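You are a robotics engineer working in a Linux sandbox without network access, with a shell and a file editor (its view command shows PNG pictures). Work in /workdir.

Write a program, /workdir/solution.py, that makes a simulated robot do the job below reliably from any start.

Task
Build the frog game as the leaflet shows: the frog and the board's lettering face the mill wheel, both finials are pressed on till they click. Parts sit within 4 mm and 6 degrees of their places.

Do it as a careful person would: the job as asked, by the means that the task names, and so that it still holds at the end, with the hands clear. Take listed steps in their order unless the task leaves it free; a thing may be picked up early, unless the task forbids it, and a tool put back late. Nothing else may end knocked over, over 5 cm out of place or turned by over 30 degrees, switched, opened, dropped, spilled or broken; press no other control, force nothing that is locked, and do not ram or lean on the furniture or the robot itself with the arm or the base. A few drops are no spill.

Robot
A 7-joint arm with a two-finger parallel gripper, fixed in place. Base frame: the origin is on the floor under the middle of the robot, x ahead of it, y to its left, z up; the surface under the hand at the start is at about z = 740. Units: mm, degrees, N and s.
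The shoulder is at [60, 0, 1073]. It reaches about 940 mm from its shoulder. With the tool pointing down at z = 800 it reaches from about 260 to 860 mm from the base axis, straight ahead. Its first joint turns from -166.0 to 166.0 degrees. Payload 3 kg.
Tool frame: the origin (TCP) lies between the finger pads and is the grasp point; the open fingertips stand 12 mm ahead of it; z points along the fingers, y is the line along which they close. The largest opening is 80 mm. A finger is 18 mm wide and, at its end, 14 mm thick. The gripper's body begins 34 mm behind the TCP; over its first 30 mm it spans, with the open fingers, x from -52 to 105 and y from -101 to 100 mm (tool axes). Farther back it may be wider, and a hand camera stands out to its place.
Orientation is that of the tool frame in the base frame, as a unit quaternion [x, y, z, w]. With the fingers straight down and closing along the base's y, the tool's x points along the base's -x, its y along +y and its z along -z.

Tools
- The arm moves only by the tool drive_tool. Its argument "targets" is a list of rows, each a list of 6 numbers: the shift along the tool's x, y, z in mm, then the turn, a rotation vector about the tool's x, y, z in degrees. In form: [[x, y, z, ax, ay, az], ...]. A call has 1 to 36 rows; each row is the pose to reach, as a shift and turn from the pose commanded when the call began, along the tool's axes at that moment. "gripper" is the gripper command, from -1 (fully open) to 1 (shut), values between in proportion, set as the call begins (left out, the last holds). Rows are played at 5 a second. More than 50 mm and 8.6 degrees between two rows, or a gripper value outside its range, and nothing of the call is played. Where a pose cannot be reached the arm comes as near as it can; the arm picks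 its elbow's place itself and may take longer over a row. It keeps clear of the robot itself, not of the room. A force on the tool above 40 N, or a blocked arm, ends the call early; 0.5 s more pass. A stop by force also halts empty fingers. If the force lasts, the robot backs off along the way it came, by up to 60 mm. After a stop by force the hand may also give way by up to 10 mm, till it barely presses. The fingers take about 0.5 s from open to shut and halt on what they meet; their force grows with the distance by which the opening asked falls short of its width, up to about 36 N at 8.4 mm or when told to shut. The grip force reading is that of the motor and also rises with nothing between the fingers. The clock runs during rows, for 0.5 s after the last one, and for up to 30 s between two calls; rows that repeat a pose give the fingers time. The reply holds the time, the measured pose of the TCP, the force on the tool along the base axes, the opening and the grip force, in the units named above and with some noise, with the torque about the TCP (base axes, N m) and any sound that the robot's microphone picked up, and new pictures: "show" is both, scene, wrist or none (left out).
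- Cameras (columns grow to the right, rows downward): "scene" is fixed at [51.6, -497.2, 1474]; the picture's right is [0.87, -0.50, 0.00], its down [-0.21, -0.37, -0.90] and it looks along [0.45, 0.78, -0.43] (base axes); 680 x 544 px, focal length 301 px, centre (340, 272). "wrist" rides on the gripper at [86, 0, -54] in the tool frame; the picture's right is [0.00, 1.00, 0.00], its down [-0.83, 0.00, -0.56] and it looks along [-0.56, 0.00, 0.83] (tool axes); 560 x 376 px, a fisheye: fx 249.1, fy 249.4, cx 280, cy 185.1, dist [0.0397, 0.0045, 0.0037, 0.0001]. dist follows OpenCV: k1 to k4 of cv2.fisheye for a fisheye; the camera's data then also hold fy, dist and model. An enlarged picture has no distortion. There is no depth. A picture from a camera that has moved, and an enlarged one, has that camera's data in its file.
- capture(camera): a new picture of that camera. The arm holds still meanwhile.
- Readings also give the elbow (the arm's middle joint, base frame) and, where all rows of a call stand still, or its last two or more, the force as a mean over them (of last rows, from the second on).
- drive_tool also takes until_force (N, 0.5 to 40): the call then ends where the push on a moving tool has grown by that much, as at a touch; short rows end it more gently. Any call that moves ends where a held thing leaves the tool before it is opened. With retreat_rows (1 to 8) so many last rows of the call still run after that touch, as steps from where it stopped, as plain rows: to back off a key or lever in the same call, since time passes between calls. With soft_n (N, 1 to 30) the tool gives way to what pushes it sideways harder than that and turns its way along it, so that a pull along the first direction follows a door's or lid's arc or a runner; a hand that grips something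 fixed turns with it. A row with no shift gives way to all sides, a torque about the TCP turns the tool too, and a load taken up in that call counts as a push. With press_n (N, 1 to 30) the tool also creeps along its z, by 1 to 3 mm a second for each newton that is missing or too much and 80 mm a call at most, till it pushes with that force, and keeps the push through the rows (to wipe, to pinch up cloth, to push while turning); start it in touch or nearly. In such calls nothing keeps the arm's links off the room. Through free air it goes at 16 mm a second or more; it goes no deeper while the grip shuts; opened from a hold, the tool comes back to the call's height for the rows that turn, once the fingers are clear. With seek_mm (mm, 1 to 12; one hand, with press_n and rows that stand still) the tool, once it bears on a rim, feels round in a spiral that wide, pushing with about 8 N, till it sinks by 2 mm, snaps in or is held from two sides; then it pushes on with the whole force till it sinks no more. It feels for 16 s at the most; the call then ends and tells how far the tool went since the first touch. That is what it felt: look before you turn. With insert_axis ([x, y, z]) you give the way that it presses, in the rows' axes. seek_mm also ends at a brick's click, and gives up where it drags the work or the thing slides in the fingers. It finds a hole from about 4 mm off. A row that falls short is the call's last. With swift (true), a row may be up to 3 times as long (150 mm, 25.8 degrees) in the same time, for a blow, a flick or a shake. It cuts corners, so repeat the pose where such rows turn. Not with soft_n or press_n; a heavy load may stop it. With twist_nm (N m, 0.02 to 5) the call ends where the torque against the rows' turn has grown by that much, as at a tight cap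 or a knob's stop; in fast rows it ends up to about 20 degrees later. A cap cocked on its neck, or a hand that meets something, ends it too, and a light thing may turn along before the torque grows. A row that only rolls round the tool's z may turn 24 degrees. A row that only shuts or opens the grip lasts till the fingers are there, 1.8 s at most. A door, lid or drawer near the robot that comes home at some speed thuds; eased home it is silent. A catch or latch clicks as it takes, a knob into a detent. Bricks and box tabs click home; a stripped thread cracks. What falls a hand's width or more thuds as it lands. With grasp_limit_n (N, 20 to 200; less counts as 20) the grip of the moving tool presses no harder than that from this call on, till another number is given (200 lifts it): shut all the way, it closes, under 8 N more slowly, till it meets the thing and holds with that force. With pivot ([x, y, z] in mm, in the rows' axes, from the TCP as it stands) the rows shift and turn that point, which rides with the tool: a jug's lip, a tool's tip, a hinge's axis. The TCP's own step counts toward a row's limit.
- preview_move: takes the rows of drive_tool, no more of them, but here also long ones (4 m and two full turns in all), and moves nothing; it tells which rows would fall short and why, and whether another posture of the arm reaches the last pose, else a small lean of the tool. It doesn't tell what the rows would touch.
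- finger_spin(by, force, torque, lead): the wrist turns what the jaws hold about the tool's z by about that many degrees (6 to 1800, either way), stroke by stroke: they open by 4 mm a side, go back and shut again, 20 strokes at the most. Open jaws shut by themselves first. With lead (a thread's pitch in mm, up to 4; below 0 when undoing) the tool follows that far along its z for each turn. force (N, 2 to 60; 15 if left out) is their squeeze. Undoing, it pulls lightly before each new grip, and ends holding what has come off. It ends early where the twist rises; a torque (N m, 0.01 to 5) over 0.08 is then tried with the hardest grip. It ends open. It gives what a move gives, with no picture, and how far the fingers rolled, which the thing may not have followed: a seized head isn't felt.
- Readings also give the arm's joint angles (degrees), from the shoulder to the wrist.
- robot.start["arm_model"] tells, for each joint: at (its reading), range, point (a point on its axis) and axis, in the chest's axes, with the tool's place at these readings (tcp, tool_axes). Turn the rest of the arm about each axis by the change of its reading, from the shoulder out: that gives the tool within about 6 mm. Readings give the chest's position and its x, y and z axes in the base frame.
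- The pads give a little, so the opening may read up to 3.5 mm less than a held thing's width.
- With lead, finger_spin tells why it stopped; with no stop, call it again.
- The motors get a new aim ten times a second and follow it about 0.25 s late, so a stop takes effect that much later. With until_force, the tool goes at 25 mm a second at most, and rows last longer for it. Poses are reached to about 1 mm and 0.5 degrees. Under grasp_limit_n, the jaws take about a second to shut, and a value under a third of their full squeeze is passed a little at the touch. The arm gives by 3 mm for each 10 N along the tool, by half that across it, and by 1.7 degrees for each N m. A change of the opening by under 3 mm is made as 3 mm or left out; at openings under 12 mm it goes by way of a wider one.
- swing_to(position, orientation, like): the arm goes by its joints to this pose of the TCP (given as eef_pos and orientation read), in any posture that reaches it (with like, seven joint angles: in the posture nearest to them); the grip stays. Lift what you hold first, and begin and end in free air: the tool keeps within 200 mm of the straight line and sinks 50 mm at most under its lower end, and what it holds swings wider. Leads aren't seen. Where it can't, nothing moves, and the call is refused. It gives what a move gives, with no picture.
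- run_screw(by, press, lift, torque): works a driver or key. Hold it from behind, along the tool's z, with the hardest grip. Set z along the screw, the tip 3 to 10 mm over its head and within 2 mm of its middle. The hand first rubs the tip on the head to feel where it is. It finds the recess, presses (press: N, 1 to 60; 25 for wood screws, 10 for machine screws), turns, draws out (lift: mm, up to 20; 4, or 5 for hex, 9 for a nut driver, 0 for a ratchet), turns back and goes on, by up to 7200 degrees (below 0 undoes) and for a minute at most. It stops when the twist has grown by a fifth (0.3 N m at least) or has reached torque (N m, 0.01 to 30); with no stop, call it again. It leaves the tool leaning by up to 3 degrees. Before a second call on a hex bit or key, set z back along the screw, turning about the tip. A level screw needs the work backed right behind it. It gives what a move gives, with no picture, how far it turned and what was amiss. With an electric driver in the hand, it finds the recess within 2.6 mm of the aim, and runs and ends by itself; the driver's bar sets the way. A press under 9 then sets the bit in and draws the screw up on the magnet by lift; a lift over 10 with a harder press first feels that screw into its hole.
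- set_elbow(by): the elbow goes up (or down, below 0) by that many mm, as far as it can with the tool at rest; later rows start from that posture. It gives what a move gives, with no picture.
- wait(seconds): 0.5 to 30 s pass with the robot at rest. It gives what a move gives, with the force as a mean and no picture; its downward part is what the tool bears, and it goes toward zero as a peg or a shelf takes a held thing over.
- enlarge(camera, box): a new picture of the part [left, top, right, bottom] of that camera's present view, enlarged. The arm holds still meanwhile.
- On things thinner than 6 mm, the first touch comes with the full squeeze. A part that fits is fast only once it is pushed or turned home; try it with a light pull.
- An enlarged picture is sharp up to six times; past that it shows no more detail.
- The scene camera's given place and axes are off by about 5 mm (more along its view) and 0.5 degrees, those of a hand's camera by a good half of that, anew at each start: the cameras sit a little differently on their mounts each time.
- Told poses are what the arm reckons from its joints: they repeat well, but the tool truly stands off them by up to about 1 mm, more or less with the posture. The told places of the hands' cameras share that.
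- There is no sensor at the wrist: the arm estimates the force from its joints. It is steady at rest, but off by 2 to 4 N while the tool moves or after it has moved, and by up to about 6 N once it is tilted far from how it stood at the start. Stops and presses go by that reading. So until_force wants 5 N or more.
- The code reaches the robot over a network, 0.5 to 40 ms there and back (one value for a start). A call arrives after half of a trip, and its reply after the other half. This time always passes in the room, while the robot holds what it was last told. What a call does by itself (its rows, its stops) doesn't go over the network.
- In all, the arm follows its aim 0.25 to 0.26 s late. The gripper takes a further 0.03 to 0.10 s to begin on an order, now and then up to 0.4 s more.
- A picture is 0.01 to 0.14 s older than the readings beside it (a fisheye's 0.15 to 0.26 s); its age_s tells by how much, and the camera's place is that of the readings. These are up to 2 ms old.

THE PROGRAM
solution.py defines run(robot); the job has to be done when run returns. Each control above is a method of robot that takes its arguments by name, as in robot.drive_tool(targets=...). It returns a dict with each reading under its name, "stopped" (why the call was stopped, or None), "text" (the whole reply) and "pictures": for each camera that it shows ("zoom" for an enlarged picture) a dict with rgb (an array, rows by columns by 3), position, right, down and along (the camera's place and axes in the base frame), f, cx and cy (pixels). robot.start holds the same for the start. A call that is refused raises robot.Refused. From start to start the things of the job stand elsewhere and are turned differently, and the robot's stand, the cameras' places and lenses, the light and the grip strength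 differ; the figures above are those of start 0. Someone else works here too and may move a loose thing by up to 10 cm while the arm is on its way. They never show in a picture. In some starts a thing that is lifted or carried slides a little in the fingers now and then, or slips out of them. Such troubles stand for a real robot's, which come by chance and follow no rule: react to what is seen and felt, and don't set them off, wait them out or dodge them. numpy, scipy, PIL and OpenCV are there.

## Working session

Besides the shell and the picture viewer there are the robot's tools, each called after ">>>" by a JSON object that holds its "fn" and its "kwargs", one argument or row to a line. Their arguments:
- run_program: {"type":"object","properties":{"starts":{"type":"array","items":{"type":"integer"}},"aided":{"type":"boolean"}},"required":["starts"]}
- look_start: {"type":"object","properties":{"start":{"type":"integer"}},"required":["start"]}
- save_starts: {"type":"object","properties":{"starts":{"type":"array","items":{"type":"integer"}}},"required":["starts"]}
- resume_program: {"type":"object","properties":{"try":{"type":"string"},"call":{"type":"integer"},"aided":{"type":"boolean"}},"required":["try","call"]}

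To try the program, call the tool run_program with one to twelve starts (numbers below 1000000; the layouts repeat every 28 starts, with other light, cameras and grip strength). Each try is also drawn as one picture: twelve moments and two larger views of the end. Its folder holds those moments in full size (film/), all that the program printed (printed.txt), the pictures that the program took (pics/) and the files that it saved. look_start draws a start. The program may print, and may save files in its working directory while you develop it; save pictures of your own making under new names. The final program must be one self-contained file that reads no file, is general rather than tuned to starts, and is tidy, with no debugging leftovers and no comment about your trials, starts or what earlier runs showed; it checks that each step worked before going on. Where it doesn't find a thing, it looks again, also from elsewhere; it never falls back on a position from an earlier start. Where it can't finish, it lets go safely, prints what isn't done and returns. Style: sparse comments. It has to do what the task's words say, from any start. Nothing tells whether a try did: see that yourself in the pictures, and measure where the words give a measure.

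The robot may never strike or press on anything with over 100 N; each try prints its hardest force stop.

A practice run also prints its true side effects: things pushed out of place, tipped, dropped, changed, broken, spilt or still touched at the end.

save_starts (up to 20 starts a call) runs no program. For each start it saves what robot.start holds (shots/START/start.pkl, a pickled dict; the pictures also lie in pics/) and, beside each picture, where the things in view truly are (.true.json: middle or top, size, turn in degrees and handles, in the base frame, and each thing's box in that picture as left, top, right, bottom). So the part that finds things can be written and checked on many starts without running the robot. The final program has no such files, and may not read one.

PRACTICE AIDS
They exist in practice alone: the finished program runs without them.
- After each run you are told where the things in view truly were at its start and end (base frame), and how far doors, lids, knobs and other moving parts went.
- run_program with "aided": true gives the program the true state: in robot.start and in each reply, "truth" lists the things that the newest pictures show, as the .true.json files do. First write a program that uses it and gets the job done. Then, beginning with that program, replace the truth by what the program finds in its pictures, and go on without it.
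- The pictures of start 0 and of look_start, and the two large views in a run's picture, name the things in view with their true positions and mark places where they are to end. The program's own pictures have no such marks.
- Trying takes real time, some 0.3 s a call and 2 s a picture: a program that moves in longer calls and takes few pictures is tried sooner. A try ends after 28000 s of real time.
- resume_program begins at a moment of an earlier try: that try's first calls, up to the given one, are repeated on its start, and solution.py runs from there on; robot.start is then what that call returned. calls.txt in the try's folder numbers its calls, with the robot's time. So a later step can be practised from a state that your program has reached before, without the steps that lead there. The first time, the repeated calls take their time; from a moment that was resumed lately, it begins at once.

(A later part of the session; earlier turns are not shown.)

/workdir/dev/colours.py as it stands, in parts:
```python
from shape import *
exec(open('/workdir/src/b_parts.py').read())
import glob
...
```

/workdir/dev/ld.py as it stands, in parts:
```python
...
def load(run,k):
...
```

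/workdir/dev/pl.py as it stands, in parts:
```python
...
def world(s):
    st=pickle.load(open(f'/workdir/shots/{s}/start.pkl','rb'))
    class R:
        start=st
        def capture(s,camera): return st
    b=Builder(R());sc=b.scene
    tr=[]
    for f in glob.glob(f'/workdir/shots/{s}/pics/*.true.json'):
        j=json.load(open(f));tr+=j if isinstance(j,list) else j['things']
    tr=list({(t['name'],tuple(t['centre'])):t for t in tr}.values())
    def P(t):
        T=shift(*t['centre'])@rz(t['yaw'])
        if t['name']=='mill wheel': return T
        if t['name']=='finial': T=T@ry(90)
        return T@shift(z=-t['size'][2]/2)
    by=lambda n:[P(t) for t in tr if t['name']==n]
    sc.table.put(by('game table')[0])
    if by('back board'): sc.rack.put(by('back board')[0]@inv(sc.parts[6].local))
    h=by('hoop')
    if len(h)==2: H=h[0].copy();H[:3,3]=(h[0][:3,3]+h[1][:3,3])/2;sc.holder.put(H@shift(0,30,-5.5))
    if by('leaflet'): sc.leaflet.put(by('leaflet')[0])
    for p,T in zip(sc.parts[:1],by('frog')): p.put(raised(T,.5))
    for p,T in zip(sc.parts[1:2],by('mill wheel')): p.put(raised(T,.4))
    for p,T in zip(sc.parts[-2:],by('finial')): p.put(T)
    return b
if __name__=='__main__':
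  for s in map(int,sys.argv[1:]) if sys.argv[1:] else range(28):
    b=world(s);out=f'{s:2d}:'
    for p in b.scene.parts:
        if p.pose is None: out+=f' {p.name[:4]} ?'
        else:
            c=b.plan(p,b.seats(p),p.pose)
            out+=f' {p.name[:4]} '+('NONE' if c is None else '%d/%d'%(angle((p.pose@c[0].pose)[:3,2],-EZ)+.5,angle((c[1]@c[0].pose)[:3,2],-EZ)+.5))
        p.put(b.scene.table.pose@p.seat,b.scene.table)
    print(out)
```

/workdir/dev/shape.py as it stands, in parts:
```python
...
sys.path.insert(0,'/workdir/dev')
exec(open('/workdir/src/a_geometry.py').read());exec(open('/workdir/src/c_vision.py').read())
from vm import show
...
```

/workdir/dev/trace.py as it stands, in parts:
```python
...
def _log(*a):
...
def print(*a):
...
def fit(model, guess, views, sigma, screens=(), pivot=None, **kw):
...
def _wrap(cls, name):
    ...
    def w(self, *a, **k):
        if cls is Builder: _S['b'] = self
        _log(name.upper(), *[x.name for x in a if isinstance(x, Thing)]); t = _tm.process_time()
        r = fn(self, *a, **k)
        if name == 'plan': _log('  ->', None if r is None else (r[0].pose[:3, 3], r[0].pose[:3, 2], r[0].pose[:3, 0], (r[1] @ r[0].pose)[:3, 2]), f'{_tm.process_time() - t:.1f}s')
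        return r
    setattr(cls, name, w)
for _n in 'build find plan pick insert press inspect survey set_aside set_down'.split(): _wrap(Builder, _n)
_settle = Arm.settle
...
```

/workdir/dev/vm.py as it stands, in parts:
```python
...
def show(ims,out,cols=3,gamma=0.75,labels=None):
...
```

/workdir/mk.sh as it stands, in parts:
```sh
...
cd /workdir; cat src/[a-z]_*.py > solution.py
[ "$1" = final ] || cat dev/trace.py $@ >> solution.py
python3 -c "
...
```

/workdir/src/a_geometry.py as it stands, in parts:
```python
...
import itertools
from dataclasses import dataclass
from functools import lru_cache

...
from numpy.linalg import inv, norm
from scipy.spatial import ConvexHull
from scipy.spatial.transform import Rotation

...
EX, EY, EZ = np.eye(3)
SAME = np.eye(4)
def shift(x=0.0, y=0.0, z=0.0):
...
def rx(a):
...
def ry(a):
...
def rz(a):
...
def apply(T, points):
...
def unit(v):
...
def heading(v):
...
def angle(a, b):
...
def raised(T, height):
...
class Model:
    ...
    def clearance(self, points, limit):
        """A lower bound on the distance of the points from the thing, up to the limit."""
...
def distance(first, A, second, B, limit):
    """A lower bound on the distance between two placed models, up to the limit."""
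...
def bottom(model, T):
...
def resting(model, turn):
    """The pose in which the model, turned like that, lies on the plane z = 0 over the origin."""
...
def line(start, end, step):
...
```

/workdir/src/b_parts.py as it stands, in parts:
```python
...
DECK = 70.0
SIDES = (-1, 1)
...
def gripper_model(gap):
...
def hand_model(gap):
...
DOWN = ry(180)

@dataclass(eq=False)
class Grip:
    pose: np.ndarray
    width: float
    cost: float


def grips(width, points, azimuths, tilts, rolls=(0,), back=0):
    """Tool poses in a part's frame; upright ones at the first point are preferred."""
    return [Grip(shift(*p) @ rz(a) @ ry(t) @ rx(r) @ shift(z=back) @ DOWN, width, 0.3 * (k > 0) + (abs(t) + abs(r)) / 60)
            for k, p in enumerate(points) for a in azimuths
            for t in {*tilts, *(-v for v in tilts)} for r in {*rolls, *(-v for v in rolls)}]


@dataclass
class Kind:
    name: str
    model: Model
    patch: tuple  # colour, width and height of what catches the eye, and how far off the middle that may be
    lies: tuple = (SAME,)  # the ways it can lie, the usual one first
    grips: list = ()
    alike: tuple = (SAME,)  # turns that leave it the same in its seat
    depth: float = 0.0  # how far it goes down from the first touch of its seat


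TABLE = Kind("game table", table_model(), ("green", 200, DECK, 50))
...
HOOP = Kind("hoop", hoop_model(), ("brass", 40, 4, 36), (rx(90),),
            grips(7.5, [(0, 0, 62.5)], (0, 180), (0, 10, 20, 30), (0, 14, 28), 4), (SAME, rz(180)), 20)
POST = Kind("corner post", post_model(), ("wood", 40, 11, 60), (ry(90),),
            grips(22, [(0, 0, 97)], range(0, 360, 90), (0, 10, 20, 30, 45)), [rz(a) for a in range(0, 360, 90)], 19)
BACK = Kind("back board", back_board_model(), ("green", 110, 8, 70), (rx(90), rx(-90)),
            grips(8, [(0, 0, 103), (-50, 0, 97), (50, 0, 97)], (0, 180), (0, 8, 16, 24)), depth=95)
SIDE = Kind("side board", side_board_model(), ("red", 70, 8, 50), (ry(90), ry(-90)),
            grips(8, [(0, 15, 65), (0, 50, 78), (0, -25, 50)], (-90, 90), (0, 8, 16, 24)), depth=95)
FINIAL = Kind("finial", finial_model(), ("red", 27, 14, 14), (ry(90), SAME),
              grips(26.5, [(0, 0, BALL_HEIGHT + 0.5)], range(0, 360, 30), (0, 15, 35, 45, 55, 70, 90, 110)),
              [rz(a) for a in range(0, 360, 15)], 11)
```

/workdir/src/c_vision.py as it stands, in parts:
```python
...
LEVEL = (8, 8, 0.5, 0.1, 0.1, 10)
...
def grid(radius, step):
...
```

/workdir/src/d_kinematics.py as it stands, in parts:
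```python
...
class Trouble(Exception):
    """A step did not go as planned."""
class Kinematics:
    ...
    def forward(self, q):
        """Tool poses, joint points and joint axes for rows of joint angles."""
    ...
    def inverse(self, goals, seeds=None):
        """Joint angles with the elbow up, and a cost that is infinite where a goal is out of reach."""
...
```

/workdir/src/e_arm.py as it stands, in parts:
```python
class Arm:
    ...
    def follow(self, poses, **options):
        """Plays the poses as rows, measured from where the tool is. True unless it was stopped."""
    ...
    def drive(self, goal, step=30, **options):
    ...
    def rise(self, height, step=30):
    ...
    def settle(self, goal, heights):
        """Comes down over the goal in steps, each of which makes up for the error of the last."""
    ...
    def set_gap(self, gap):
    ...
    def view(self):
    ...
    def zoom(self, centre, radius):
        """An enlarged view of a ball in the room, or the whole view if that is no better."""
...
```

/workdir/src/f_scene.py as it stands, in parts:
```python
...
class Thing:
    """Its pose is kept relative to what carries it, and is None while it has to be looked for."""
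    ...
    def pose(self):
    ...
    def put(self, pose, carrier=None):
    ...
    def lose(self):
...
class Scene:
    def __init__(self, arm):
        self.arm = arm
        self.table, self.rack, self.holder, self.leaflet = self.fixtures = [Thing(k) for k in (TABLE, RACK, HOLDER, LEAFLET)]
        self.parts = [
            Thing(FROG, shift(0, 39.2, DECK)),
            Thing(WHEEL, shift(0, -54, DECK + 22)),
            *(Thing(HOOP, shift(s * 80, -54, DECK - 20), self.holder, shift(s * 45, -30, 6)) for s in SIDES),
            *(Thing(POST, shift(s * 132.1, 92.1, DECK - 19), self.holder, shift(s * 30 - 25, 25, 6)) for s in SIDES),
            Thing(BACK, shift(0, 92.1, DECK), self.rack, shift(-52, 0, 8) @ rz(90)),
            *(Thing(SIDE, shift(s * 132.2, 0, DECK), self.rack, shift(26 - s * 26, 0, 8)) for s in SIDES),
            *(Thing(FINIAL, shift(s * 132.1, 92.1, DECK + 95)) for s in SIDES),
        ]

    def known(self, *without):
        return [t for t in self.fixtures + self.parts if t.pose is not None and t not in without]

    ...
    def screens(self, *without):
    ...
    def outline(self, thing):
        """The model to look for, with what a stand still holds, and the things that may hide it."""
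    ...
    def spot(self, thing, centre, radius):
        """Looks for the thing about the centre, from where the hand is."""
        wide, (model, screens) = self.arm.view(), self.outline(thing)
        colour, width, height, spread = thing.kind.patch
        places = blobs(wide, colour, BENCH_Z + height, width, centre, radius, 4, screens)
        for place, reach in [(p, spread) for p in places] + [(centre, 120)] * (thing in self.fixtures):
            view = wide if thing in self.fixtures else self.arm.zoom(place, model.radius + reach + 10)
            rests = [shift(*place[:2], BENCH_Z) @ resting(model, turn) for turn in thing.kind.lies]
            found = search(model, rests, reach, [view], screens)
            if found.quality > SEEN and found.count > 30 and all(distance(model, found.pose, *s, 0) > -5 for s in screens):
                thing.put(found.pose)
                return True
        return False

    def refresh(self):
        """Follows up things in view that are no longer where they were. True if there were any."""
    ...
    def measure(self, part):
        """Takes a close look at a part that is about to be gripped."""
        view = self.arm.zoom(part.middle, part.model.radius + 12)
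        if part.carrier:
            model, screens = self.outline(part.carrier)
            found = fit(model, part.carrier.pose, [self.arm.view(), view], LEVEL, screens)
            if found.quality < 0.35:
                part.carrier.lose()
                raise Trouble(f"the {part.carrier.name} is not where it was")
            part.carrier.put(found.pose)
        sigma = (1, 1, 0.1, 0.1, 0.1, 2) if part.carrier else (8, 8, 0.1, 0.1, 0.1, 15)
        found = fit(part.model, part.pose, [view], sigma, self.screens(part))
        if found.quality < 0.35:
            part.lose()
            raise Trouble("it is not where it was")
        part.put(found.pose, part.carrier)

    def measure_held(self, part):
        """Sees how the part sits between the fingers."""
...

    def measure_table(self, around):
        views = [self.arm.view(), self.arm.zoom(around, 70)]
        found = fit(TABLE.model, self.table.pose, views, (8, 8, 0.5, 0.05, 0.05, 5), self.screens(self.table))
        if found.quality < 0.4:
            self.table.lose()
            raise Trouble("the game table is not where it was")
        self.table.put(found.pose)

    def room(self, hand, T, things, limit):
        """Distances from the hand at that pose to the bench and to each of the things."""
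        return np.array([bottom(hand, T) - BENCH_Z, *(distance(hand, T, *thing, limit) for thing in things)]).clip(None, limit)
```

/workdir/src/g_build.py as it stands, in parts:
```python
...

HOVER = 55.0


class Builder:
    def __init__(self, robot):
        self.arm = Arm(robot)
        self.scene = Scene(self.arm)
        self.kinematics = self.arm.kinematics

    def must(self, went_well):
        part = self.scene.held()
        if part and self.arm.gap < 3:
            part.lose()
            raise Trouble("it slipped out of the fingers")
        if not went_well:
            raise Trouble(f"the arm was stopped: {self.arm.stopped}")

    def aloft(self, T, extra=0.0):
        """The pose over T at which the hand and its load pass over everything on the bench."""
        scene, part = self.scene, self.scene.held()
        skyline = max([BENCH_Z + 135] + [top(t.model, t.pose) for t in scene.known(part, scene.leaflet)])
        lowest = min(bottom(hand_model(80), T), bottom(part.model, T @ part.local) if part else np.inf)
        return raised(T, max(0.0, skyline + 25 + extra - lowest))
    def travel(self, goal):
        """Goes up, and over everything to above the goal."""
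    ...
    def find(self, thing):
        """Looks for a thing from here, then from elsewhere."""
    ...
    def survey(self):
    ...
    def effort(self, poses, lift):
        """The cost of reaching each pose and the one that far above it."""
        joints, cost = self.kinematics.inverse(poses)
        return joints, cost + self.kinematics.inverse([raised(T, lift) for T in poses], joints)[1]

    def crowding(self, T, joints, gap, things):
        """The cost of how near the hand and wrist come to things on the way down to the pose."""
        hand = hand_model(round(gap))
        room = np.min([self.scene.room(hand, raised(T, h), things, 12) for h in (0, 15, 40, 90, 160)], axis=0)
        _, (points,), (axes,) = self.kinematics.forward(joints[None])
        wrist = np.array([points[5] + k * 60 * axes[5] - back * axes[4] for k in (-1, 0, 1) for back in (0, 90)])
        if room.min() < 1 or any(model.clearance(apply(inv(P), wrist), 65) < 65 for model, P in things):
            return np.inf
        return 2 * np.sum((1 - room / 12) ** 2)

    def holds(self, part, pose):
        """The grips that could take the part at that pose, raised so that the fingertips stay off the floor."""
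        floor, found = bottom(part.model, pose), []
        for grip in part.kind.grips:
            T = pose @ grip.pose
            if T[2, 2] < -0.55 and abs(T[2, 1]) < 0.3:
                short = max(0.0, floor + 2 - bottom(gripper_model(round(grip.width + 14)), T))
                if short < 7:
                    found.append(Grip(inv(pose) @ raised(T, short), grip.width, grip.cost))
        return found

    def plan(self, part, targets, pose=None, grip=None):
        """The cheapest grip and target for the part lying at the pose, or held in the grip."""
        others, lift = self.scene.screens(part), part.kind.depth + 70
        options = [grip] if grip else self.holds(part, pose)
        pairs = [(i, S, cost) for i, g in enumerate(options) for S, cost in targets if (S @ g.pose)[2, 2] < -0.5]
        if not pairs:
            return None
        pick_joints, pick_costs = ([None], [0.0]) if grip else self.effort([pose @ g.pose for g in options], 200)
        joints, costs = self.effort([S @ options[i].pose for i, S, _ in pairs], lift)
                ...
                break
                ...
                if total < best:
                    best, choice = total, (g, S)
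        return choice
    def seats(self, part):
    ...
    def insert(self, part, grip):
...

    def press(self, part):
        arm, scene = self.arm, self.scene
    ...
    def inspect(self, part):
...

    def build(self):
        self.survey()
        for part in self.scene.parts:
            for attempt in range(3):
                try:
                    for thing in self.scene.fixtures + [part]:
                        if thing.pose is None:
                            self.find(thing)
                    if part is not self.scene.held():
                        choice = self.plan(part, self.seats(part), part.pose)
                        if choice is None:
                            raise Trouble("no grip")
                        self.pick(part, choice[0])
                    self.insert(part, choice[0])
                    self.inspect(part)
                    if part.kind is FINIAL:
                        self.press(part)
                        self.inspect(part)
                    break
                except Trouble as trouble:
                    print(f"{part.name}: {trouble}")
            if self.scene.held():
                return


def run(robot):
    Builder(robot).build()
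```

```bash
cd /workdir && python3 - <<'E'
s=open('src/b_parts.py').read()
s=s.replace("[(0, 0, 103), (-50, 0, 97), (50, 0, 97)], (0, 180), (0, 8, 16, 24))","[(0, 0, 103), (-50, 0, 98), (50, 0, 98), (-95, 0, 86), (95, 0, 86)], (0, 180), range(0, 41, 8))")
s=s.replace("[(0, 15, 65), (0, 50, 78), (0, -25, 50)], (-90, 90), (0, 8, 16, 24))","[(0, 15, 65), (0, 50, 78), (0, -25, 50), (0, -60, 37)], (-90, 90), range(0, 41, 8))")
s=s.replace('''0.3 * (k > 0) + (abs(t) + abs(r)) / 60)
            for k, p in enumerate(points)''','''norm(np.subtract(p, points[0])) / 100 + (abs(t) + abs(r)) / 60)
            for p in points''')
open('src/b_parts.py','w').write(s)
s=open('src/g_build.py').read()
s=s.replace("abs(T[2, 1]) < 0.3:","abs(T[2, 1]) < abs(grip.pose[2, 1]) + 0.2:")
s=s.replace("part.kind.depth + 70","part.kind.depth + 30").replace("for g in options], 200)","for g in options], 110)")
s=s.replace("best, choice = total, (g, S)","best, choice = total, (g, S, total)")
open('src/g_build.py','w').write(s)
E
cd dev; sed -i "s#'%d/%d'%(#'%.0f:%d/%d'%(c[2],#" pl.py; time python3 pl.py
```

```text
 0: frog 1:0/0 mill 1:11/11 hoop 2:28/28 hoop 1:20/20 corn 0:0/0 corn 1:10/10 back 1:8/8 side 0:0/0 side 0:8/8 fini NONE fini NONE
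 1: frog 1:0/0 mill 1:11/11 hoop 2:28/28 hoop 1:20/20 corn 0:0/0 corn 0:0/0 back 0:0/0 side 0:8/8 side 0:8/8 fini 3:45/45 fini 3:45/45
 2: frog 1:0/0 mill 1:11/11 hoop 2:28/28 hoop 1:20/20 corn 0:0/0 corn 0:0/0 back 1:24/24 side 2:16/16 side 1:8/8 fini 3:45/45 fini NONE
 3: frog 1:0/0 mill 4:24/26 hoop 2:28/28 hoop 1:20/20 corn 0:0/0 corn 0:0/0 back 0:0/0 side 0:0/0 side 0:0/0 fini 3:45/45 fini 4:45/45
 4: frog 1:0/0 mill 1:11/11 hoop 2:28/28 hoop 1:20/20 corn 0:0/0 corn 0:0/0 back 1:24/24 side 0:0/0 side 0:8/8 fini 4:35/55 fini 4:35/55
 5: frog 2:10/10 mill 1:11/11 hoop 2:28/28 hoop 1:20/20 corn 0:0/0 corn 0:0/0 back 0:0/0 side 5:8/8 side 0:0/0 fini 3:45/45 fini 5:35/55
 6: frog 1:0/0 mill 1:11/11 hoop 2:28/28 hoop 1:20/20 corn 0:0/0 corn 1:20/20 back 1:16/16 side NONE side 0:0/0 fini 5:35/55 fini NONE
 7: frog 2:0/0 mill 1:11/11 hoop 2:28/28 hoop 1:20/20 corn 0:0/0 corn 0:0/0 back 0:0/0 side 0:0/0 side 0:0/0 fini 3:45/45 fini 3:35/55
 8: frog 1:0/0 mill 1:11/11 hoop 2:28/28 hoop 1:20/20 corn 0:0/0 corn 0:0/0 back 0:0/0 side 0:0/0 side 0:0/0 fini 5:35/55 fini 3:45/45
 9: frog 1:0/0 mill 1:11/11 hoop 2:28/28 hoop 1:20/20 corn 0:0/0 corn 0:0/0 back 0:8/8 side 1:0/0 side 0:8/8 fini 3:45/45 fini NONE
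10: frog 1:0/0 mill 1:11/11 hoop 2:28/28 hoop 1:20/20 corn 0:0/0 corn 0:0/0 back 0:0/0 side 0:0/0 side 0:0/0 fini NONE fini NONE
11: frog 1:0/0 mill 1:11/11 hoop 2:28/28 hoop 1:20/20 corn 0:0/0 corn 0:0/0 back 0:0/0 side 0:0/0 side 0:0/0 fini NONE fini 3:45/45
12: frog 1:0/0 mill 1:11/11 hoop 2:28/28 hoop 1:20/20 corn 0:0/0 corn 0:0/0 back 0:0/0 side 0:8/8 side 0:8/8 fini 4:35/55 fini 3:45/45
13: frog 2:0/0 mill 1:11/11 hoop 2:28/28 hoop 1:20/20 corn 1:20/20 corn 0:0/0 back NONE side 0:0/0 side 1:16/16 fini NONE fini 5:45/45
14: frog 1:0/0 mill 5:26/24 hoop 2:28/28 hoop 1:17/17 corn 1:0/0 corn 1:10/10 back 2:32/32 side 1:16/16 side NONE fini 3:45/45 fini NONE
15: frog 2:0/0 mill 1:11/11 hoop 2:28/28 hoop 1:20/20 corn 1:10/10 corn 1:10/10 back 1:0/0 side 0:8/8 side 0:8/8 fini 7:35/55 fini 3:35/55
16: frog 1:0/0 mill 1:11/11 hoop 2:28/28 hoop 1:20/20 corn 0:0/0 corn 0:0/0 back 0:0/0 side 0:8/8 side 0:0/0 fini 3:45/45 fini 3:45/45
17: frog 1:0/0 mill 1:11/11 hoop 2:28/28 hoop 1:20/20 corn 0:0/0 corn 1:20/20 back 1:16/16 side 0:8/8 side 1:16/16 fini NONE fini 3:45/45
18: frog 2:0/0 mill 1:11/11 hoop 2:28/28 hoop 1:20/20 corn 0:0/0 corn 0:0/0 back 0:0/0 side 1:0/0 side 1:0/0 fini 3:45/45 fini NONE
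19: frog 1:0/0 mill 1:11/11 hoop 2:28/28 hoop 1:20/20 corn 0:0/0 corn 0:0/0 back NONE side 0:0/0 side 1:32/32 fini 5:35/55 fini 3:45/45
20: frog 1:0/0 mill 1:11/11 hoop 2:28/28 hoop 1:20/20 corn 0:0/0 corn 0:0/0 back 0:0/0 side 0:0/0 side 0:0/0 fini NONE fini 5:35/55
21: frog 2:10/10 mill 1:11/11 hoop 2:28/28 hoop 1:20/20 corn 0:0/0 corn 0:0/0 back 0:0/0 side 2:40/40 side 0:0/0 fini 5:35/55 fini 5:35/55
22: frog 1:0/0 mill 1:11/11 hoop 2:28/28 hoop 1:20/20 corn 0:0/0 corn 0:0/0 back 0:0/0 side 0:0/0 side 0:0/0 fini 4:35/55 fini NONE
23: frog 1:0/0 mill 1:11/11 hoop 2:28/28 hoop 1:20/20 corn 0:0/0 corn 0:0/0 back 1:24/24 side 0:8/8 side 0:8/8 fini NONE fini 3:45/45
24: frog 1:0/0 mill 1:11/11 hoop 2:28/28 hoop 1:20/20 corn 0:0/0 corn 1:10/10 back 0:0/0 side 0:0/0 side 0:0/0 fini 3:45/45 fini 3:35/55
25: frog 1:0/0 mill 1:11/11 hoop 2:28/28 hoop 1:20/20 corn 0:0/0 corn 0:0/0 back 0:0/0 side 0:8/8 side 0:8/8 fini 3:45/45 fini 5:35/55
26: frog 1:0/0 mill 2:11/11 hoop 2:28/28 hoop 1:20/20 corn 1:10/10 corn 1:10/10 back 0:0/0 side 3:24/24 side 1:0/0 fini NONE fini 3:35/55
27: frog 1:0/0 mill 1:11/11 hoop 2:28/28 hoop 1:20/20 corn 0:0/0 corn 0:0/0 back 0:0/0 side 0:0/0 side 0:0/0 fini NONE fini 4:35/55
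real	0m58.474s
user	0m58.550s
sys	0m0.088s
```

```bash
cd /workdir/dev && cat > t.py <<'E'
from pl import *
def short(b,T):
    u=unit((T[:3,3]-b.kinematics.shoulder)*[1,1,0]);d=np.arange(-40,61,4)
    c=b.kinematics.inverse([shift(*-k*u)@T for k in d])[1]
    return d[np.isfinite(c)][0] if np.isfinite(c).any() else 99
def why(s,k,n=6):
    b=world(s);sc=b.scene
    for p in sc.parts[:k]: p.put(sc.table.pose@p.seat,sc.table)
    p=sc.parts[k];S=b.seats(p)[0][0]
    print(s,p.name,'at',p.pose[:3,3],heading(p.pose[:3,0]).round(),'r',norm(p.pose[:2,3]-[60,0]).round(),heading(p.pose[:2,3]-[60,0]).round(),'seat',heading(S[:3,0]).round(),'r',norm(S[:2,3]-[60,0]).round(),heading(S[:2,3]-[60,0]).round(), 'in table',(inv(sc.table.pose)@p.pose)[:2,3])
    names=['bench']+[t.name[:6] for t in sc.known(p)]+['self'];L=[]
    for g in b.holds(p,p.pose):
        o=f'{g.pose[:3,3].round()} z{g.pose[:2,2]} x{g.pose[:2,0].round()}';w=-99
        for P,lift in((p.pose,110),(S,p.kind.depth+30)):
            T=P@g.pose;c=[int(short(b,T)),int(short(b,raised(T,lift)))]
            r=np.min([sc.room(hand_model(round(g.width+14)),raised(T,h),sc.screens(p)+[(p.model,P)],12) for h in(0,15,40,90,160)],axis=0)
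            o+=f' | {c} '+' '.join(f'{n}:{v:.0f}' for n,v in zip(names,r) if v<3);w=max(w,*c,-3*r.min())
        L.append((w,o))
    for w,o in sorted(L)[:n]: print('  ',o)
why(13,6);why(19,6);why(14,6);why(14,8);why(6,7);why(5,7)
E
python3 t.py
```

```text
13 back board at [136. 847. 748.] 29.0 r 850.0 85.0 seat -49.0 r 795.0 59.0 in table [-337.56  -48.41]
   [-50.   0.  98.] z[ 0. -0.] x[-1. -0.] | [20, 24]  | [8, 28] 
   [-50.   0.  98.] z[-0.  0.] x[ 1. -0.] | [20, 24]  | [8, 28] 
   [ -0.   0. 103.] z[ 0.28 -0.  ] x[ 1. -0.] | [20, 20]  | [12, 32] 
   [-95.   0.  86.] z[-0.14  0.  ] x[ 1. -0.] | [12, 16] self:-5 | [16, 32] self:-5
   [-95.   0.  86.] z[-0.14 -0.  ] x[-1. -0.] | [12, 16]  | [16, 32] 
   [-95.   0.  86.] z[-0.28 -0.  ] x[-1. -0.] | [28, 32] self:-0 | [4, 20] self:-0
19 back board at [163. 861. 748.] 18.0 r 867.0 83.0 seat 17.0 r 684.0 70.0 in table [-62.29 340.07]
   [-95.  -0.  86.] z[0.53 0.  ] x[-1. -0.] | [4, 4]  | [-40, -40] corner:-2
   [-95.  -0.  86.] z[ 0.53 -0.  ] x[ 1. -0.] | [4, 4]  | [-40, -40] corner:-2
   [-95.  -0.  86.] z[ 0.41 -0.  ] x[ 1. -0.] | [8, 8]  | [-40, -40] corner:2
   [-95.  -0.  86.] z[0.41 0.  ] x[-1. -0.] | [8, 8]  | [-40, -40] corner:2
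   [-50.   0.  98.] z[ 0.64 -0.  ] x[ 1. -0.] | [12, 8]  | [-40, -40] corner:1
   [-50.   0.  98.] z[0.64 0.  ] x[-1. -0.] | [12, 8]  | [-40, -40] corner:-2
14 back board at [ 73. 861. 748.] 33.0 r 861.0 89.0 seat 128.0 r 671.0 68.0 in table [339.54 135.73]
   [-50.   0.  98.] z[ 0.53 -0.  ] x[ 1. -0.] | [-12, -16]  | [-40, -40] 
   [-95.   0.  86.] z[ 0.28 -0.  ] x[ 1. -0.] | [-12, -12]  | [-40, -40] 
   [-95.   0.  86.] z[0.28 0.  ] x[-1. -0.] | [-12, -12]  | [-40, -40] 
   [-50.   0.  98.] z[0.53 0.  ] x[-1. -0.] | [-12, -16]  | [-40, -40] 
   [-95.   0.  86.] z[0.41 0.  ] x[-1. -0.] | [-24, -24]  | [-40, -40] corner:2
   [-95.   0.  86.] z[ 0.41 -0.  ] x[ 1. -0.] | [-24, -24]  | [-40, -40] corner:2
14 side board at [101.32 817.39 748.  ] -57.0 r 818.0 87.0 seat 128.0 r 819.0 72.0 in table [287.74 140.26]
   [  0. -25.  50.] z[-0.   -0.14] x[-0. -1.] | [20, 20]  | [16, 24] 
   [  0. -60.  37.] z[-0.   -0.28] x[-0. -1.] | [20, 16] self:-3 | [24, 24] hoop:-1 self:-3
   [ 0. 15. 65.] z[-0. -0.] x[0. 1.] | [28, 28]  | [4, 16] 
   [ 0. 15. 65.] z[0. 0.] x[-0. -1.] | [28, 28]  | [4, 16] 
   [ 0. 50. 78.] z[0.   0.14] x[-0. -1.] | [32, 32]  | [0, 16] 
   [ 0. 50. 78.] z[0.   0.14] x[0. 1.] | [32, 32]  | [0, 16] 
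6 side board at [224.42 713.04 748.  ] -61.0 r 732.0 77.0 seat 27.0 r 554.0 68.0 in table [-77.74 194.53]
   [-0. 50. 78.] z[-0.   -0.14] x[-0. -1.] | [-16, -12] back b:-2 | [-40, -40] 
   [-0. 50. 78.] z[0. 0.] x[-0. -1.] | [-36, -32] back b:-2 | [-40, -40] 
   [-0. 50. 78.] z[0.   0.14] x[-0. -1.] | [-40, -40] back b:-2 | [-40, -40] 
   [-0. 15. 65.] z[ 0.   -0.28] x[-0. -1.] | [-20, -16] back b:-3 side b:2 self:2 | [-40, -40] corner:1 self:2
   [-0. 50. 78.] z[0.   0.28] x[-0. -1.] | [-40, -40] back b:-3 | [-40, -40] 
   [-0. 15. 65.] z[-0.   -0.14] x[-0. -1.] | [-40, -40] back b:-3 | [-40, -40] 
5 side board at [174.3  666.99 748.  ] -66.0 r 677.0 80.0 seat 44.0 r 462.0 72.0 in table [  5.51 182.34]
   [  0. -60.  37.] z[0.   0.41] x[-0.  1.] | [-40, -40]  | [-40, -40] hoop:0
   [  0. -60.  37.] z[0.   0.41] x[-0. -1.] | [-40, -40]  | [-40, -40] hoop:0
   [  0. -60.  37.] z[0.   0.53] x[-0. -1.] | [-40, -40]  | [-40, -40] hoop:0
   [  0. -60.  37.] z[0.   0.53] x[-0.  1.] | [-40, -40]  | [-40, -40] hoop:0
   [  0. -25.  50.] z[-0.    0.64] x[-0.  1.] | [-40, -40] game t:-0 back b:1 | [-40, -40] 
   [  0. -60.  37.] z[-0.    0.28] x[-0.  1.] | [-40, -40]  | [-40, -40] hoop:-0
```

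```bash
cd /workdir && python3 - <<'E'
s=open('src/b_parts.py').read()
a=s.index('@dataclass(eq=False)\nclass Grip');b=s.index('@dataclass\nclass Kind')
s=s[:a]+'''@dataclass
class Grip:
    pose: np.ndarray  # of the tool, in the part's frame
    width: float
    cost: float = 0.0
    lean: np.ndarray = None  # how closing the fingers tips the part in its slot
    opening: float = 0.0

    def at(self, pose):
        return pose @ self.lean @ self.pose


def grips(width, points, azimuths, tilts, rolls=(0,), leans=(0,), back=0):
    """All mixes of the choices, each angle either way; upright ones at the first point cost least."""
    found = []
    both = [sorted({s * v for v in values for s in SIDES}) for values in (tilts, rolls, leans)]
    for point, azimuth, tilt, roll, lean in itertools.product(points, azimuths, *both):
        pose = shift(*point) @ rz(azimuth) @ ry(tilt) @ rx(roll) @ shift(z=back) @ DOWN
        cost = norm(np.subtract(point, points[0])) / 100 + (abs(tilt) + abs(roll)) / 60 + abs(lean) / 2
        found.append(Grip(pose, width, cost, rz(azimuth) @ rx(lean) @ rz(-azimuth), width + 14 + 3 * abs(lean) + abs(roll) / 5))
    return found


'''+s[b:]
s=s.replace("(0, 14, 28), 4)","(0, 14, 28), back=4)").replace("range(0, 41, 8))","range(0, 41, 8), leans=(0, 4))")
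open('src/b_parts.py','w').write(s)
s=open('src/a_geometry.py').read()
s=s.replace("import dataclass\n","import dataclass, replace\n").replace("import ConvexHull\n","import ConvexHull, KDTree\n")
open('src/a_geometry.py','w').write(s)

s=open('src/f_scene.py').read()
s=s.replace('''            *(Thing(FINIAL, shift(s * 132.1, 92.1, DECK + 95)) for s in SIDES),
        ]
''','''            *(Thing(FINIAL, shift(s * 132.1, 92.1, DECK + 95)) for s in SIDES),
        ]
        self.slots = [(p.kind, p.carrier, p.local) for p in self.parts if p.carrier]
        self.ground = []
''')
s=s.replace('''                thing.put(found.pose)
                return True''','''                thing.put(found.pose)
                self.ground += list(apply(found.pose, thing.model.hull)[:, :2])
                return True''')
a=s.index('    def measure_table');b=s.index('    def room')
s=s[:a]+'''    def measure_stand(self, stand, view):
        model, screens = self.outline(stand)
        found = fit(model, stand.pose, [self.arm.view(), view], LEVEL, screens)
        if found.quality < 0.35:
            stand.lose()
            raise Trouble(f"the {stand.name} is not where it was")
        stand.put(found.pose)

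    def clearings(self, part):
        """Free places on the bench, within the ground that things were seen to stand on."""
        points = self.table.pose[:3, 3] + grid(600, 20)
        bounds = ConvexHull(self.ground).equations
        inside = -(points[:, :2] @ bounds[:, :2].T + bounds[:, 2]).max(1)
        free = KDTree(np.vstack([apply(T, model.wire)[:, :2] for model, T in self.screens(part)])).query(points[:, :2])[0]
        score = np.minimum(free, 150) - 0.15 * abs(norm(points[:, :2], axis=1) - 560)
        found = []
        for k in np.argsort(-score):
            p = points[k]
            if inside[k] > 0.2 * part.model.radius and free[k] > 45 and self.floor(p) == p[2]:
                found += [p] * all(norm(p - other) > 70 for other in found)
        return found[:3]

'''+s[b:]
a=s.index("            model, screens = self.outline(part.carrier)");b=s.index("        sigma = (1, 1, 0.1")
s=s[:a]+"            self.measure_stand(part.carrier, view)\n"+s[b:]
open('src/f_scene.py','w').write(s)

s=open('src/g_build.py').read()
s=s.replace('''HOVER = 55.0

''','''HOVER = 55.0


@dataclass
class Place:
    stand: Thing  # None on the bench
    local: np.ndarray
    depth: float
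    cost: float = 0.0

    @property
    def pose(self):
        return self.stand.pose @ self.local if self.stand else self.local


@dataclass
class Move:
    grip: Grip
    place: Place
    cost: float

''')
a=s.index('    def crowding');b=s.index('    def press')
s=s[:a]+'''    def crowding(self, T, joints, gap, things, least=1.0):
        """The cost of how near the hand and wrist come to things on the way down to the pose."""
        hand = hand_model(round(gap))
        room = np.min([self.scene.room(hand, raised(T, h), things, 12) for h in (0, 15, 40, 90, 160)], axis=0)
        _, (points,), (axes,) = self.kinematics.forward(joints[None])
        wrist = np.array([points[5] + k * 60 * axes[5] - back * axes[4] for k in (-1, 0, 1) for back in (0, 90)])
        if room.min() < least or any(model.clearance(apply(inv(P), wrist), 70) < 64 + least for model, P in things):
            return np.inf
        return 2 * np.sum((1 - room / 12) ** 2)

    def holds(self, part, pose):
        """The grips that could take the part at that pose, raised so that the fingertips stay off the floor."""
        floor, found = bottom(part.model, pose), []
        for grip in part.kind.grips:
            T = pose @ grip.pose
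            if T[2, 2] < -0.55 and abs(T[2, 1]) < abs(grip.pose[2, 1]) + 0.2:
                short = max(0.0, floor + 2 - bottom(gripper_model(round(grip.opening)), T))
                if short < 7:
                    found.append(replace(grip, pose=inv(pose) @ raised(T, short)))
        return found

    def plan(self, part, places, pose=None):
        """The cheapest move to one of the places, for the part lying at the pose or else as it is held."""
        held, others = pose is None, self.scene.screens(part)
        options = [Grip(inv(part.local), self.arm.gap)] if held else self.holds(part, pose)
        places = [replace(p, local=p.local @ turn, cost=p.cost + angle(turn[:3, 2], EZ) / 8)
                  for p in places for turn in part.kind.alike]
        pairs = [(i, p, T) for p in places for i, g in enumerate(options)
                 if (T := p.pose @ g.pose)[2, 2] < -0.45 and abs(T[2, 1]) < 0.6]
        if not pairs:
            return None
        pick_joints, pick_costs = ([None], [0.0]) if held else self.effort([g.at(pose) for g in options], 110)
        joints, costs = self.effort([T for _, _, T in pairs], [p.depth + (10 if held else 25) for _, p, _ in pairs])
        costs += [options[i].cost + pick_costs[i] + p.cost for i, p, _ in pairs]
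        best, picks = Move(None, None, np.inf), {0: 0.0} if held else {}
        for k in np.argsort(costs):
            (i, place, T), cost = pairs[k], costs[k]
            if cost >= best.cost:
                break
            if i not in picks:
                picks[i] = self.crowding(options[i].at(pose), pick_joints[i], options[i].opening, others + [(part.model, pose)])
            if cost + picks[i] < best.cost - 0.1:
                cost += picks[i] + self.crowding(T, joints[k], options[i].width + 10, others, -1.5 if held else 1.0)
                best = min(best, Move(options[i], place, cost), key=lambda move: move.cost)
        return best if best.grip else None

    def seat(self, part):
        return [Place(self.scene.table, part.seat, part.kind.depth)]

    def stopovers(self, part):
        """Places where the part can be put down and taken again in a grip that seats it."""
        scene, kind = self.scene, part.kind
        places = [Place(stand, local, 17) for owner, stand, local in scene.slots if owner is kind]
        places += [Place(None, shift(*p) @ rz(yaw) @ resting(part.model, turn), 0, 3.0)
                   for p in scene.clearings(part) for turn in kind.stands for yaw in range(0, 360, 45)]
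        free = [p for p in places
                if all(distance(part.model, p.pose, *other, 15) >= 15 for other in scene.screens(part, p.stand))]
        return [replace(p, cost=p.cost + onward.cost) for p in free if (onward := self.plan(part, self.seat(part), p.pose))]

    def pick(self, part, grip):
        arm, scene = self.arm, self.scene
        self.travel(grip.at(part.pose))
        if scene.refresh():
            raise Trouble("something was moved")
        self.must(arm.drive(raised(grip.at(part.pose), HOVER), 12, gripper=1 - grip.opening / 40))
        scene.measure(part)
        self.must(arm.settle(grip.at(part.pose), (35, 4, 0)))
        arm.set_gap(0)
        if abs(arm.gap - grip.width) > 3.5:
            arm.set_gap(grip.opening)
            raise Trouble("the fingers did not close on it")
        way = 24 * (part.pose @ grip.lean @ inv(part.pose))[:3, 2]
        part.put(part.pose @ grip.lean, arm)
        self.must(arm.drive(shift(*way) @ arm.pose, 6))
        scene.measure_held(part)

    def lodge(self, part, place):
        arm, scene, depth = self.arm, self.scene, place.depth
        self.travel(place.pose @ inv(part.local))
        if scene.refresh():
            raise Trouble("something was moved")
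        self.must(arm.drive(raised(place.pose @ inv(part.local), depth + 16), 12))
        if place.stand:
            scene.measure_stand(place.stand, arm.zoom(apply(place.pose, [0, 0, min(depth, 16)]), 70))
        scene.measure_held(part)
        for offset in sorted(grid(2.0, 1.3), key=norm):
            aim = shift(*offset) @ place.pose @ inv(part.local)
            self.must(arm.settle(aim, depth + np.array([9, 5.5, 2.5])))
            way = [arm.pose]
            for height, step in ((max(depth - 5, 1), 1), (np.clip(depth - 5, 1, 12), 5), (-3, 1.5)):
                way += line(way[-1], raised(aim, height), step)
            arm.follow(way[1:], until_force=7)
            self.must(True)
            if arm.pose[2, 3] - aim[2, 3] < (8 if part.kind is FINIAL else 2.5):
                break
            self.must(arm.rise(aim[2, 3] + depth + 14 - arm.pose[2, 3], 8))
        else:
            raise Trouble("it doesn't go into its place")
        arm.set_gap(arm.gap + 10)
        part.put(place.pose, place.stand)
        self.must(arm.follow([arm.pose @ shift(z=-8)] + line(arm.pose @ shift(z=-8), raised(arm.pose, HOVER), 15)))

'''+s[b:]
s=s.replace('''[raised(T, lift) for T in poses], joints)[1]''','''list(map(raised, poses, np.broadcast_to(lift, len(poses)))), joints)[1]''')
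a=s.index('    def build');b=s.index('def run(')
s=s[:a]+'''    def build(self):
        self.survey()
        scene = self.scene
        for part in scene.parts:
            for attempt in range(8):
                try:
                    for thing in scene.fixtures + [part]:
                        if thing.pose is None:
                            self.find(thing)
                    pose = None if part is scene.held() else part.pose
                    move = self.plan(part, self.seat(part), pose) or self.plan(part, self.stopovers(part), pose)
                    if move is None:
                        print(part.name, "no move")
                        return
                    if pose is not None:
                        self.pick(part, move.grip)
                        continue
                    self.lodge(part, move.place)
                    self.inspect(part)
                    if part.carrier is scene.table:
                        if part.kind is FINIAL:
                            self.press(part)
                            self.inspect(part)
                        break
                except Trouble as trouble:
                    print(f"{part.name}: {trouble}")
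            if self.scene.held():
                return


'''+s[b:]
open('src/g_build.py','w').write(s)
s=open('src/b_parts.py').read()
s=s.replace("    depth: float = 0.0  # how far it goes down from the first touch of its seat\n","    depth: float = 0.0  # how far it goes down from the first touch of its seat\n    stands: tuple = (SAME,)  # the ways it can be put down on the bench\n")
s=s.replace("rz(180)), 20)","rz(180)), 20, ())").replace("90)], 19)","90)], 19, ())").replace("15)], 11)","15)], 11, (ry(90), SAME))")
open('src/b_parts.py','w').write(s)
s=open('dev/trace.py').read()
s=s.replace("""        _log(name.upper(), *[x.name""","""        if name == 'plan' and _sys._getframe(1).f_code.co_name == 'stopovers': return fn(self, *a, **k)
        _log(name.upper(), *[x.name""")
s=s.replace("(r[0].pose[:3, 3], r[0].pose[:3, 2], r[0].pose[:3, 0], (r[1] @ r[0].pose)[:3, 2])","(round(float(r.cost), 1), r.grip.pose[:3, 3].round(1), r.grip.pose[:3, 2], r.grip.pose[:3, 0].round(), r.grip.opening, r.place.stand and r.place.stand.name, r.place.pose[:3, 3].round())")
s=s.replace("pick insert press inspect survey set_aside set_down","pick lodge press inspect survey stopovers")
open('dev/trace.py','w').write(s)
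s=open('dev/pl.py').read()
s=s[:s.index("if __name__")].replace("    return b\n","    for t in sc.known(): sc.ground+=list(apply(t.pose,t.model.hull)[:,:2])\n    return b\n")+'''if __name__=='__main__':
  for s in map(int,sys.argv[1:]) if sys.argv[1:] else range(28):
    b=world(s);out=f'{s:2d}:'
    for p in b.scene.parts:
        if p.pose is None: out+=f' {p.name[:4]} ?'
        else:
            c=b.plan(p,b.seat(p),p.pose);out+=f' {p.name[:2]} '
            if c is None:
                t=time.time();so=b.stopovers(p);c=b.plan(p,so,p.pose);out+=f'[via {len(so)} {c and c.place.stand and c.place.stand.name} {time.time()-t:.0f}s]'
            out+='NONE' if c is None else '%.0f:%d%s'%(c.cost,angle(c.grip.at(p.pose)[:3,2],-EZ)+.5,'L'*int(c.grip.lean[2,2]<.999))
        p.put(b.scene.table.pose@p.seat,b.scene.table)
    print(out)
'''
open('dev/pl.py','w').write(s)
E
cd dev; time python3 pl.py 0 2 5 6 10 13 14 19 26; cd ..; ./mk.sh
```

```text
 0: fr 1:0 mi 1:11 ho 2:28 ho 1:20 co 0:0 co 1:10 ba 1:8 si 0:0 si 0:8 fi [via 41 None 21s]NONE fi [via 40 None 21s]11:0
 2: fr 1:0 mi 1:11 ho 2:28 ho 1:20 co 0:0 co 0:0 ba 1:24 si 2:16 si 1:8 fi 3:45 fi [via 43 None 26s]NONE
 5: fr 2:10 mi 1:11 ho 2:28 ho 1:20 co 0:0 co 0:0 ba 0:0 si 5:24L si 0:0 fi 3:45 fi 5:35
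 6: fr 1:0 mi 1:11 ho 2:28 ho 1:20 co 0:0 co 1:10 ba 1:16 si 4:9L si 0:0 fi 5:35 fi [via 45 None 35s]11:20
10: fr 1:0 mi 1:11 ho 2:28 ho 1:20 co 0:0 co 0:0 ba 0:0 si 0:0 si 0:0 fi [via 40 None 31s]12:20 fi [via 40 None 27s]NONE
13: fr 2:0 mi 1:11 ho 2:28 ho 1:20 co 1:20 co 0:0 ba [via 12 None 3s]5:24 si 0:0 si 1:16 fi [via 43 None 33s]11:20 fi 5:45
14: fr 1:0 mi 5:26 ho 2:28 ho 1:17 co 1:0 co 1:10 ba 2:32 si 1:16 si [via 15 None 4s]5:24 fi 3:45 fi [via 42 None 19s]11:0
19: fr 1:0 mi 1:11 ho 2:28 ho 1:20 co 0:0 co 0:0 ba 5:32L si 0:0 si 1:32 fi 5:35 fi 3:45
26: fr 1:0 mi 2:11 ho 2:28 ho 1:20 co 1:10 co 1:10 ba 0:0 si 3:24 si 1:0 fi [via 31 None 27s]14:0 fi 3:35
[0] ok 0.6
real	4m29.370s
user	4m28.386s
sys	0m1.036s
```

```bash
cd /workdir/dev && cat > t.py <<'E'
from pl import *
def why(s,k,built,n=5):
    b=world(s);sc=b.scene
    for p in sc.parts[:built]: p.put(sc.table.pose@p.seat,sc.table)
    p=sc.parts[k]
    print(s,built,p.name,'r',norm(p.pose[:2,3]-[60,0]).round(),[(t.name[:6],apply(inv(t.pose),p.middle)[:2].round(),heading((inv(t.pose)@p.pose)[:3,2]).round()) for t in sc.fixtures if t.pose is not None and t is not sc.rack])
    names=['bench']+[t.name[:6] for t in sc.known(p)]+['self'];L=[]
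    for g in b.holds(p,p.pose):
        T=p.pose@g.pose
        o=f'z{g.pose[:3,2]} x{g.pose[:3,0]}';w=-99
        c=b.kinematics.inverse([T,raised(T,110)])[1]
        r=np.min([sc.room(hand_model(round(g.width+14)),raised(T,h),sc.screens(p)+[(p.model,p.pose)],12) for h in(0,15,40,90,160)],axis=0)
        o+=f' | {c} '+' '.join(f'{n}:{v:.0f}' for n,v in zip(names,r) if v<2);w=-r.min()+100*np.isinf(c).any()
        L.append((w,o))
    for w,o in sorted(L)[:n]: print('  ',o)
for s,k in((0,9),(2,10),(10,10)): why(s,k,0,3);why(s,k,9,3)
E
python3 t.py; cd ..; python3 - <<'E'
import pickle,sys
sys.path.insert(0,'dev')
from vm import show
show([pickle.load(open(f'runs/008_start{s}/views.pkl','rb'))[2]['rgb'] for s in(0,2)]+[pickle.load(open('shots/10/start.pkl','rb'))['pictures']['wrist']['rgb']],'v/a.jpg')
E
```

```text
0 0 finial r 809.0 [('game t', array([-190.,  100.]), np.float64(96.0)), ('post h', array([-269.,   56.]), np.float64(19.0))]
   z[ 0.71  0.   -0.71] x[-0.71  0.   -0.71] | [inf inf] 
   z[ 0.82 -0.   -0.57] x[-0.57  0.   -0.82] | [inf inf] game t:0
   z[ 0.57  0.   -0.82] x[-0.82  0.   -0.57] | [inf inf] bench:-1
0 9 finial r 809.0 [('game t', array([-190.,  100.]), np.float64(96.0)), ('post h', array([-269.,   56.]), np.float64(19.0))]
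   z[ 0.71  0.   -0.71] x[-0.71  0.   -0.71] | [inf inf] 
   z[ 0.82 -0.   -0.57] x[-0.57  0.   -0.82] | [inf inf] game t:0
   z[ 0.57  0.   -0.82] x[-0.82  0.   -0.57] | [inf inf] bench:-1
2 0 finial r 773.0 [('game t', array([ 61., 200.]), np.float64(147.0)), ('post h', array([-291.,   74.]), np.float64(153.0))]
   z[ 1. -0.  0.] x[ 0.  0. -1.] | [0.16 0.01] game t:-8
   z[ 0.94 -0.    0.34] x[-0.34 -0.    0.94] | [0.63 0.91] game t:-14
   z[ 0.94 -0.    0.34] x[ 0.34  0.   -0.94] | [0. 0.] game t:-14
2 9 finial r 773.0 [('game t', array([ 61., 200.]), np.float64(147.0)), ('post h', array([-291.,   74.]), np.float64(153.0))]
   z[ 1. -0.  0.] x[ 0.  0. -1.] | [0.16 0.01] game t:-8
   z[ 0.94 -0.    0.34] x[-0.34 -0.    0.94] | [0.63 0.91] game t:-14 corner:-10 back b:-9
   z[ 0.94 -0.    0.34] x[ 0.34  0.   -0.94] | [0. 0.] game t:-14 corner:-10 back b:-9
10 0 finial r 879.0 [('game t', array([-50., 365.]), np.float64(-166.0)), ('post h', array([-39., 153.]), np.float64(139.0))]
   z[ 0.71 -0.   -0.71] x[-0.71  0.   -0.71] | [inf inf] 
   z[ 0.82 -0.   -0.57] x[-0.57 -0.   -0.82] | [inf inf] 
   z[ 0.94 -0.   -0.34] x[ 0.34 -0.    0.94] | [inf inf] 
10 9 finial r 879.0 [('game t', array([-50., 365.]), np.float64(-166.0)), ('post h', array([-39., 153.]), np.float64(139.0))]
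   z[ 0.71 -0.   -0.71] x[-0.71  0.   -0.71] | [inf inf] 
   z[ 0.82 -0.   -0.57] x[-0.57 -0.   -0.82] | [inf inf] 
   z[ 0.94 -0.    0.34] x[ 0.34  0.   -0.94] | [inf inf] 
```

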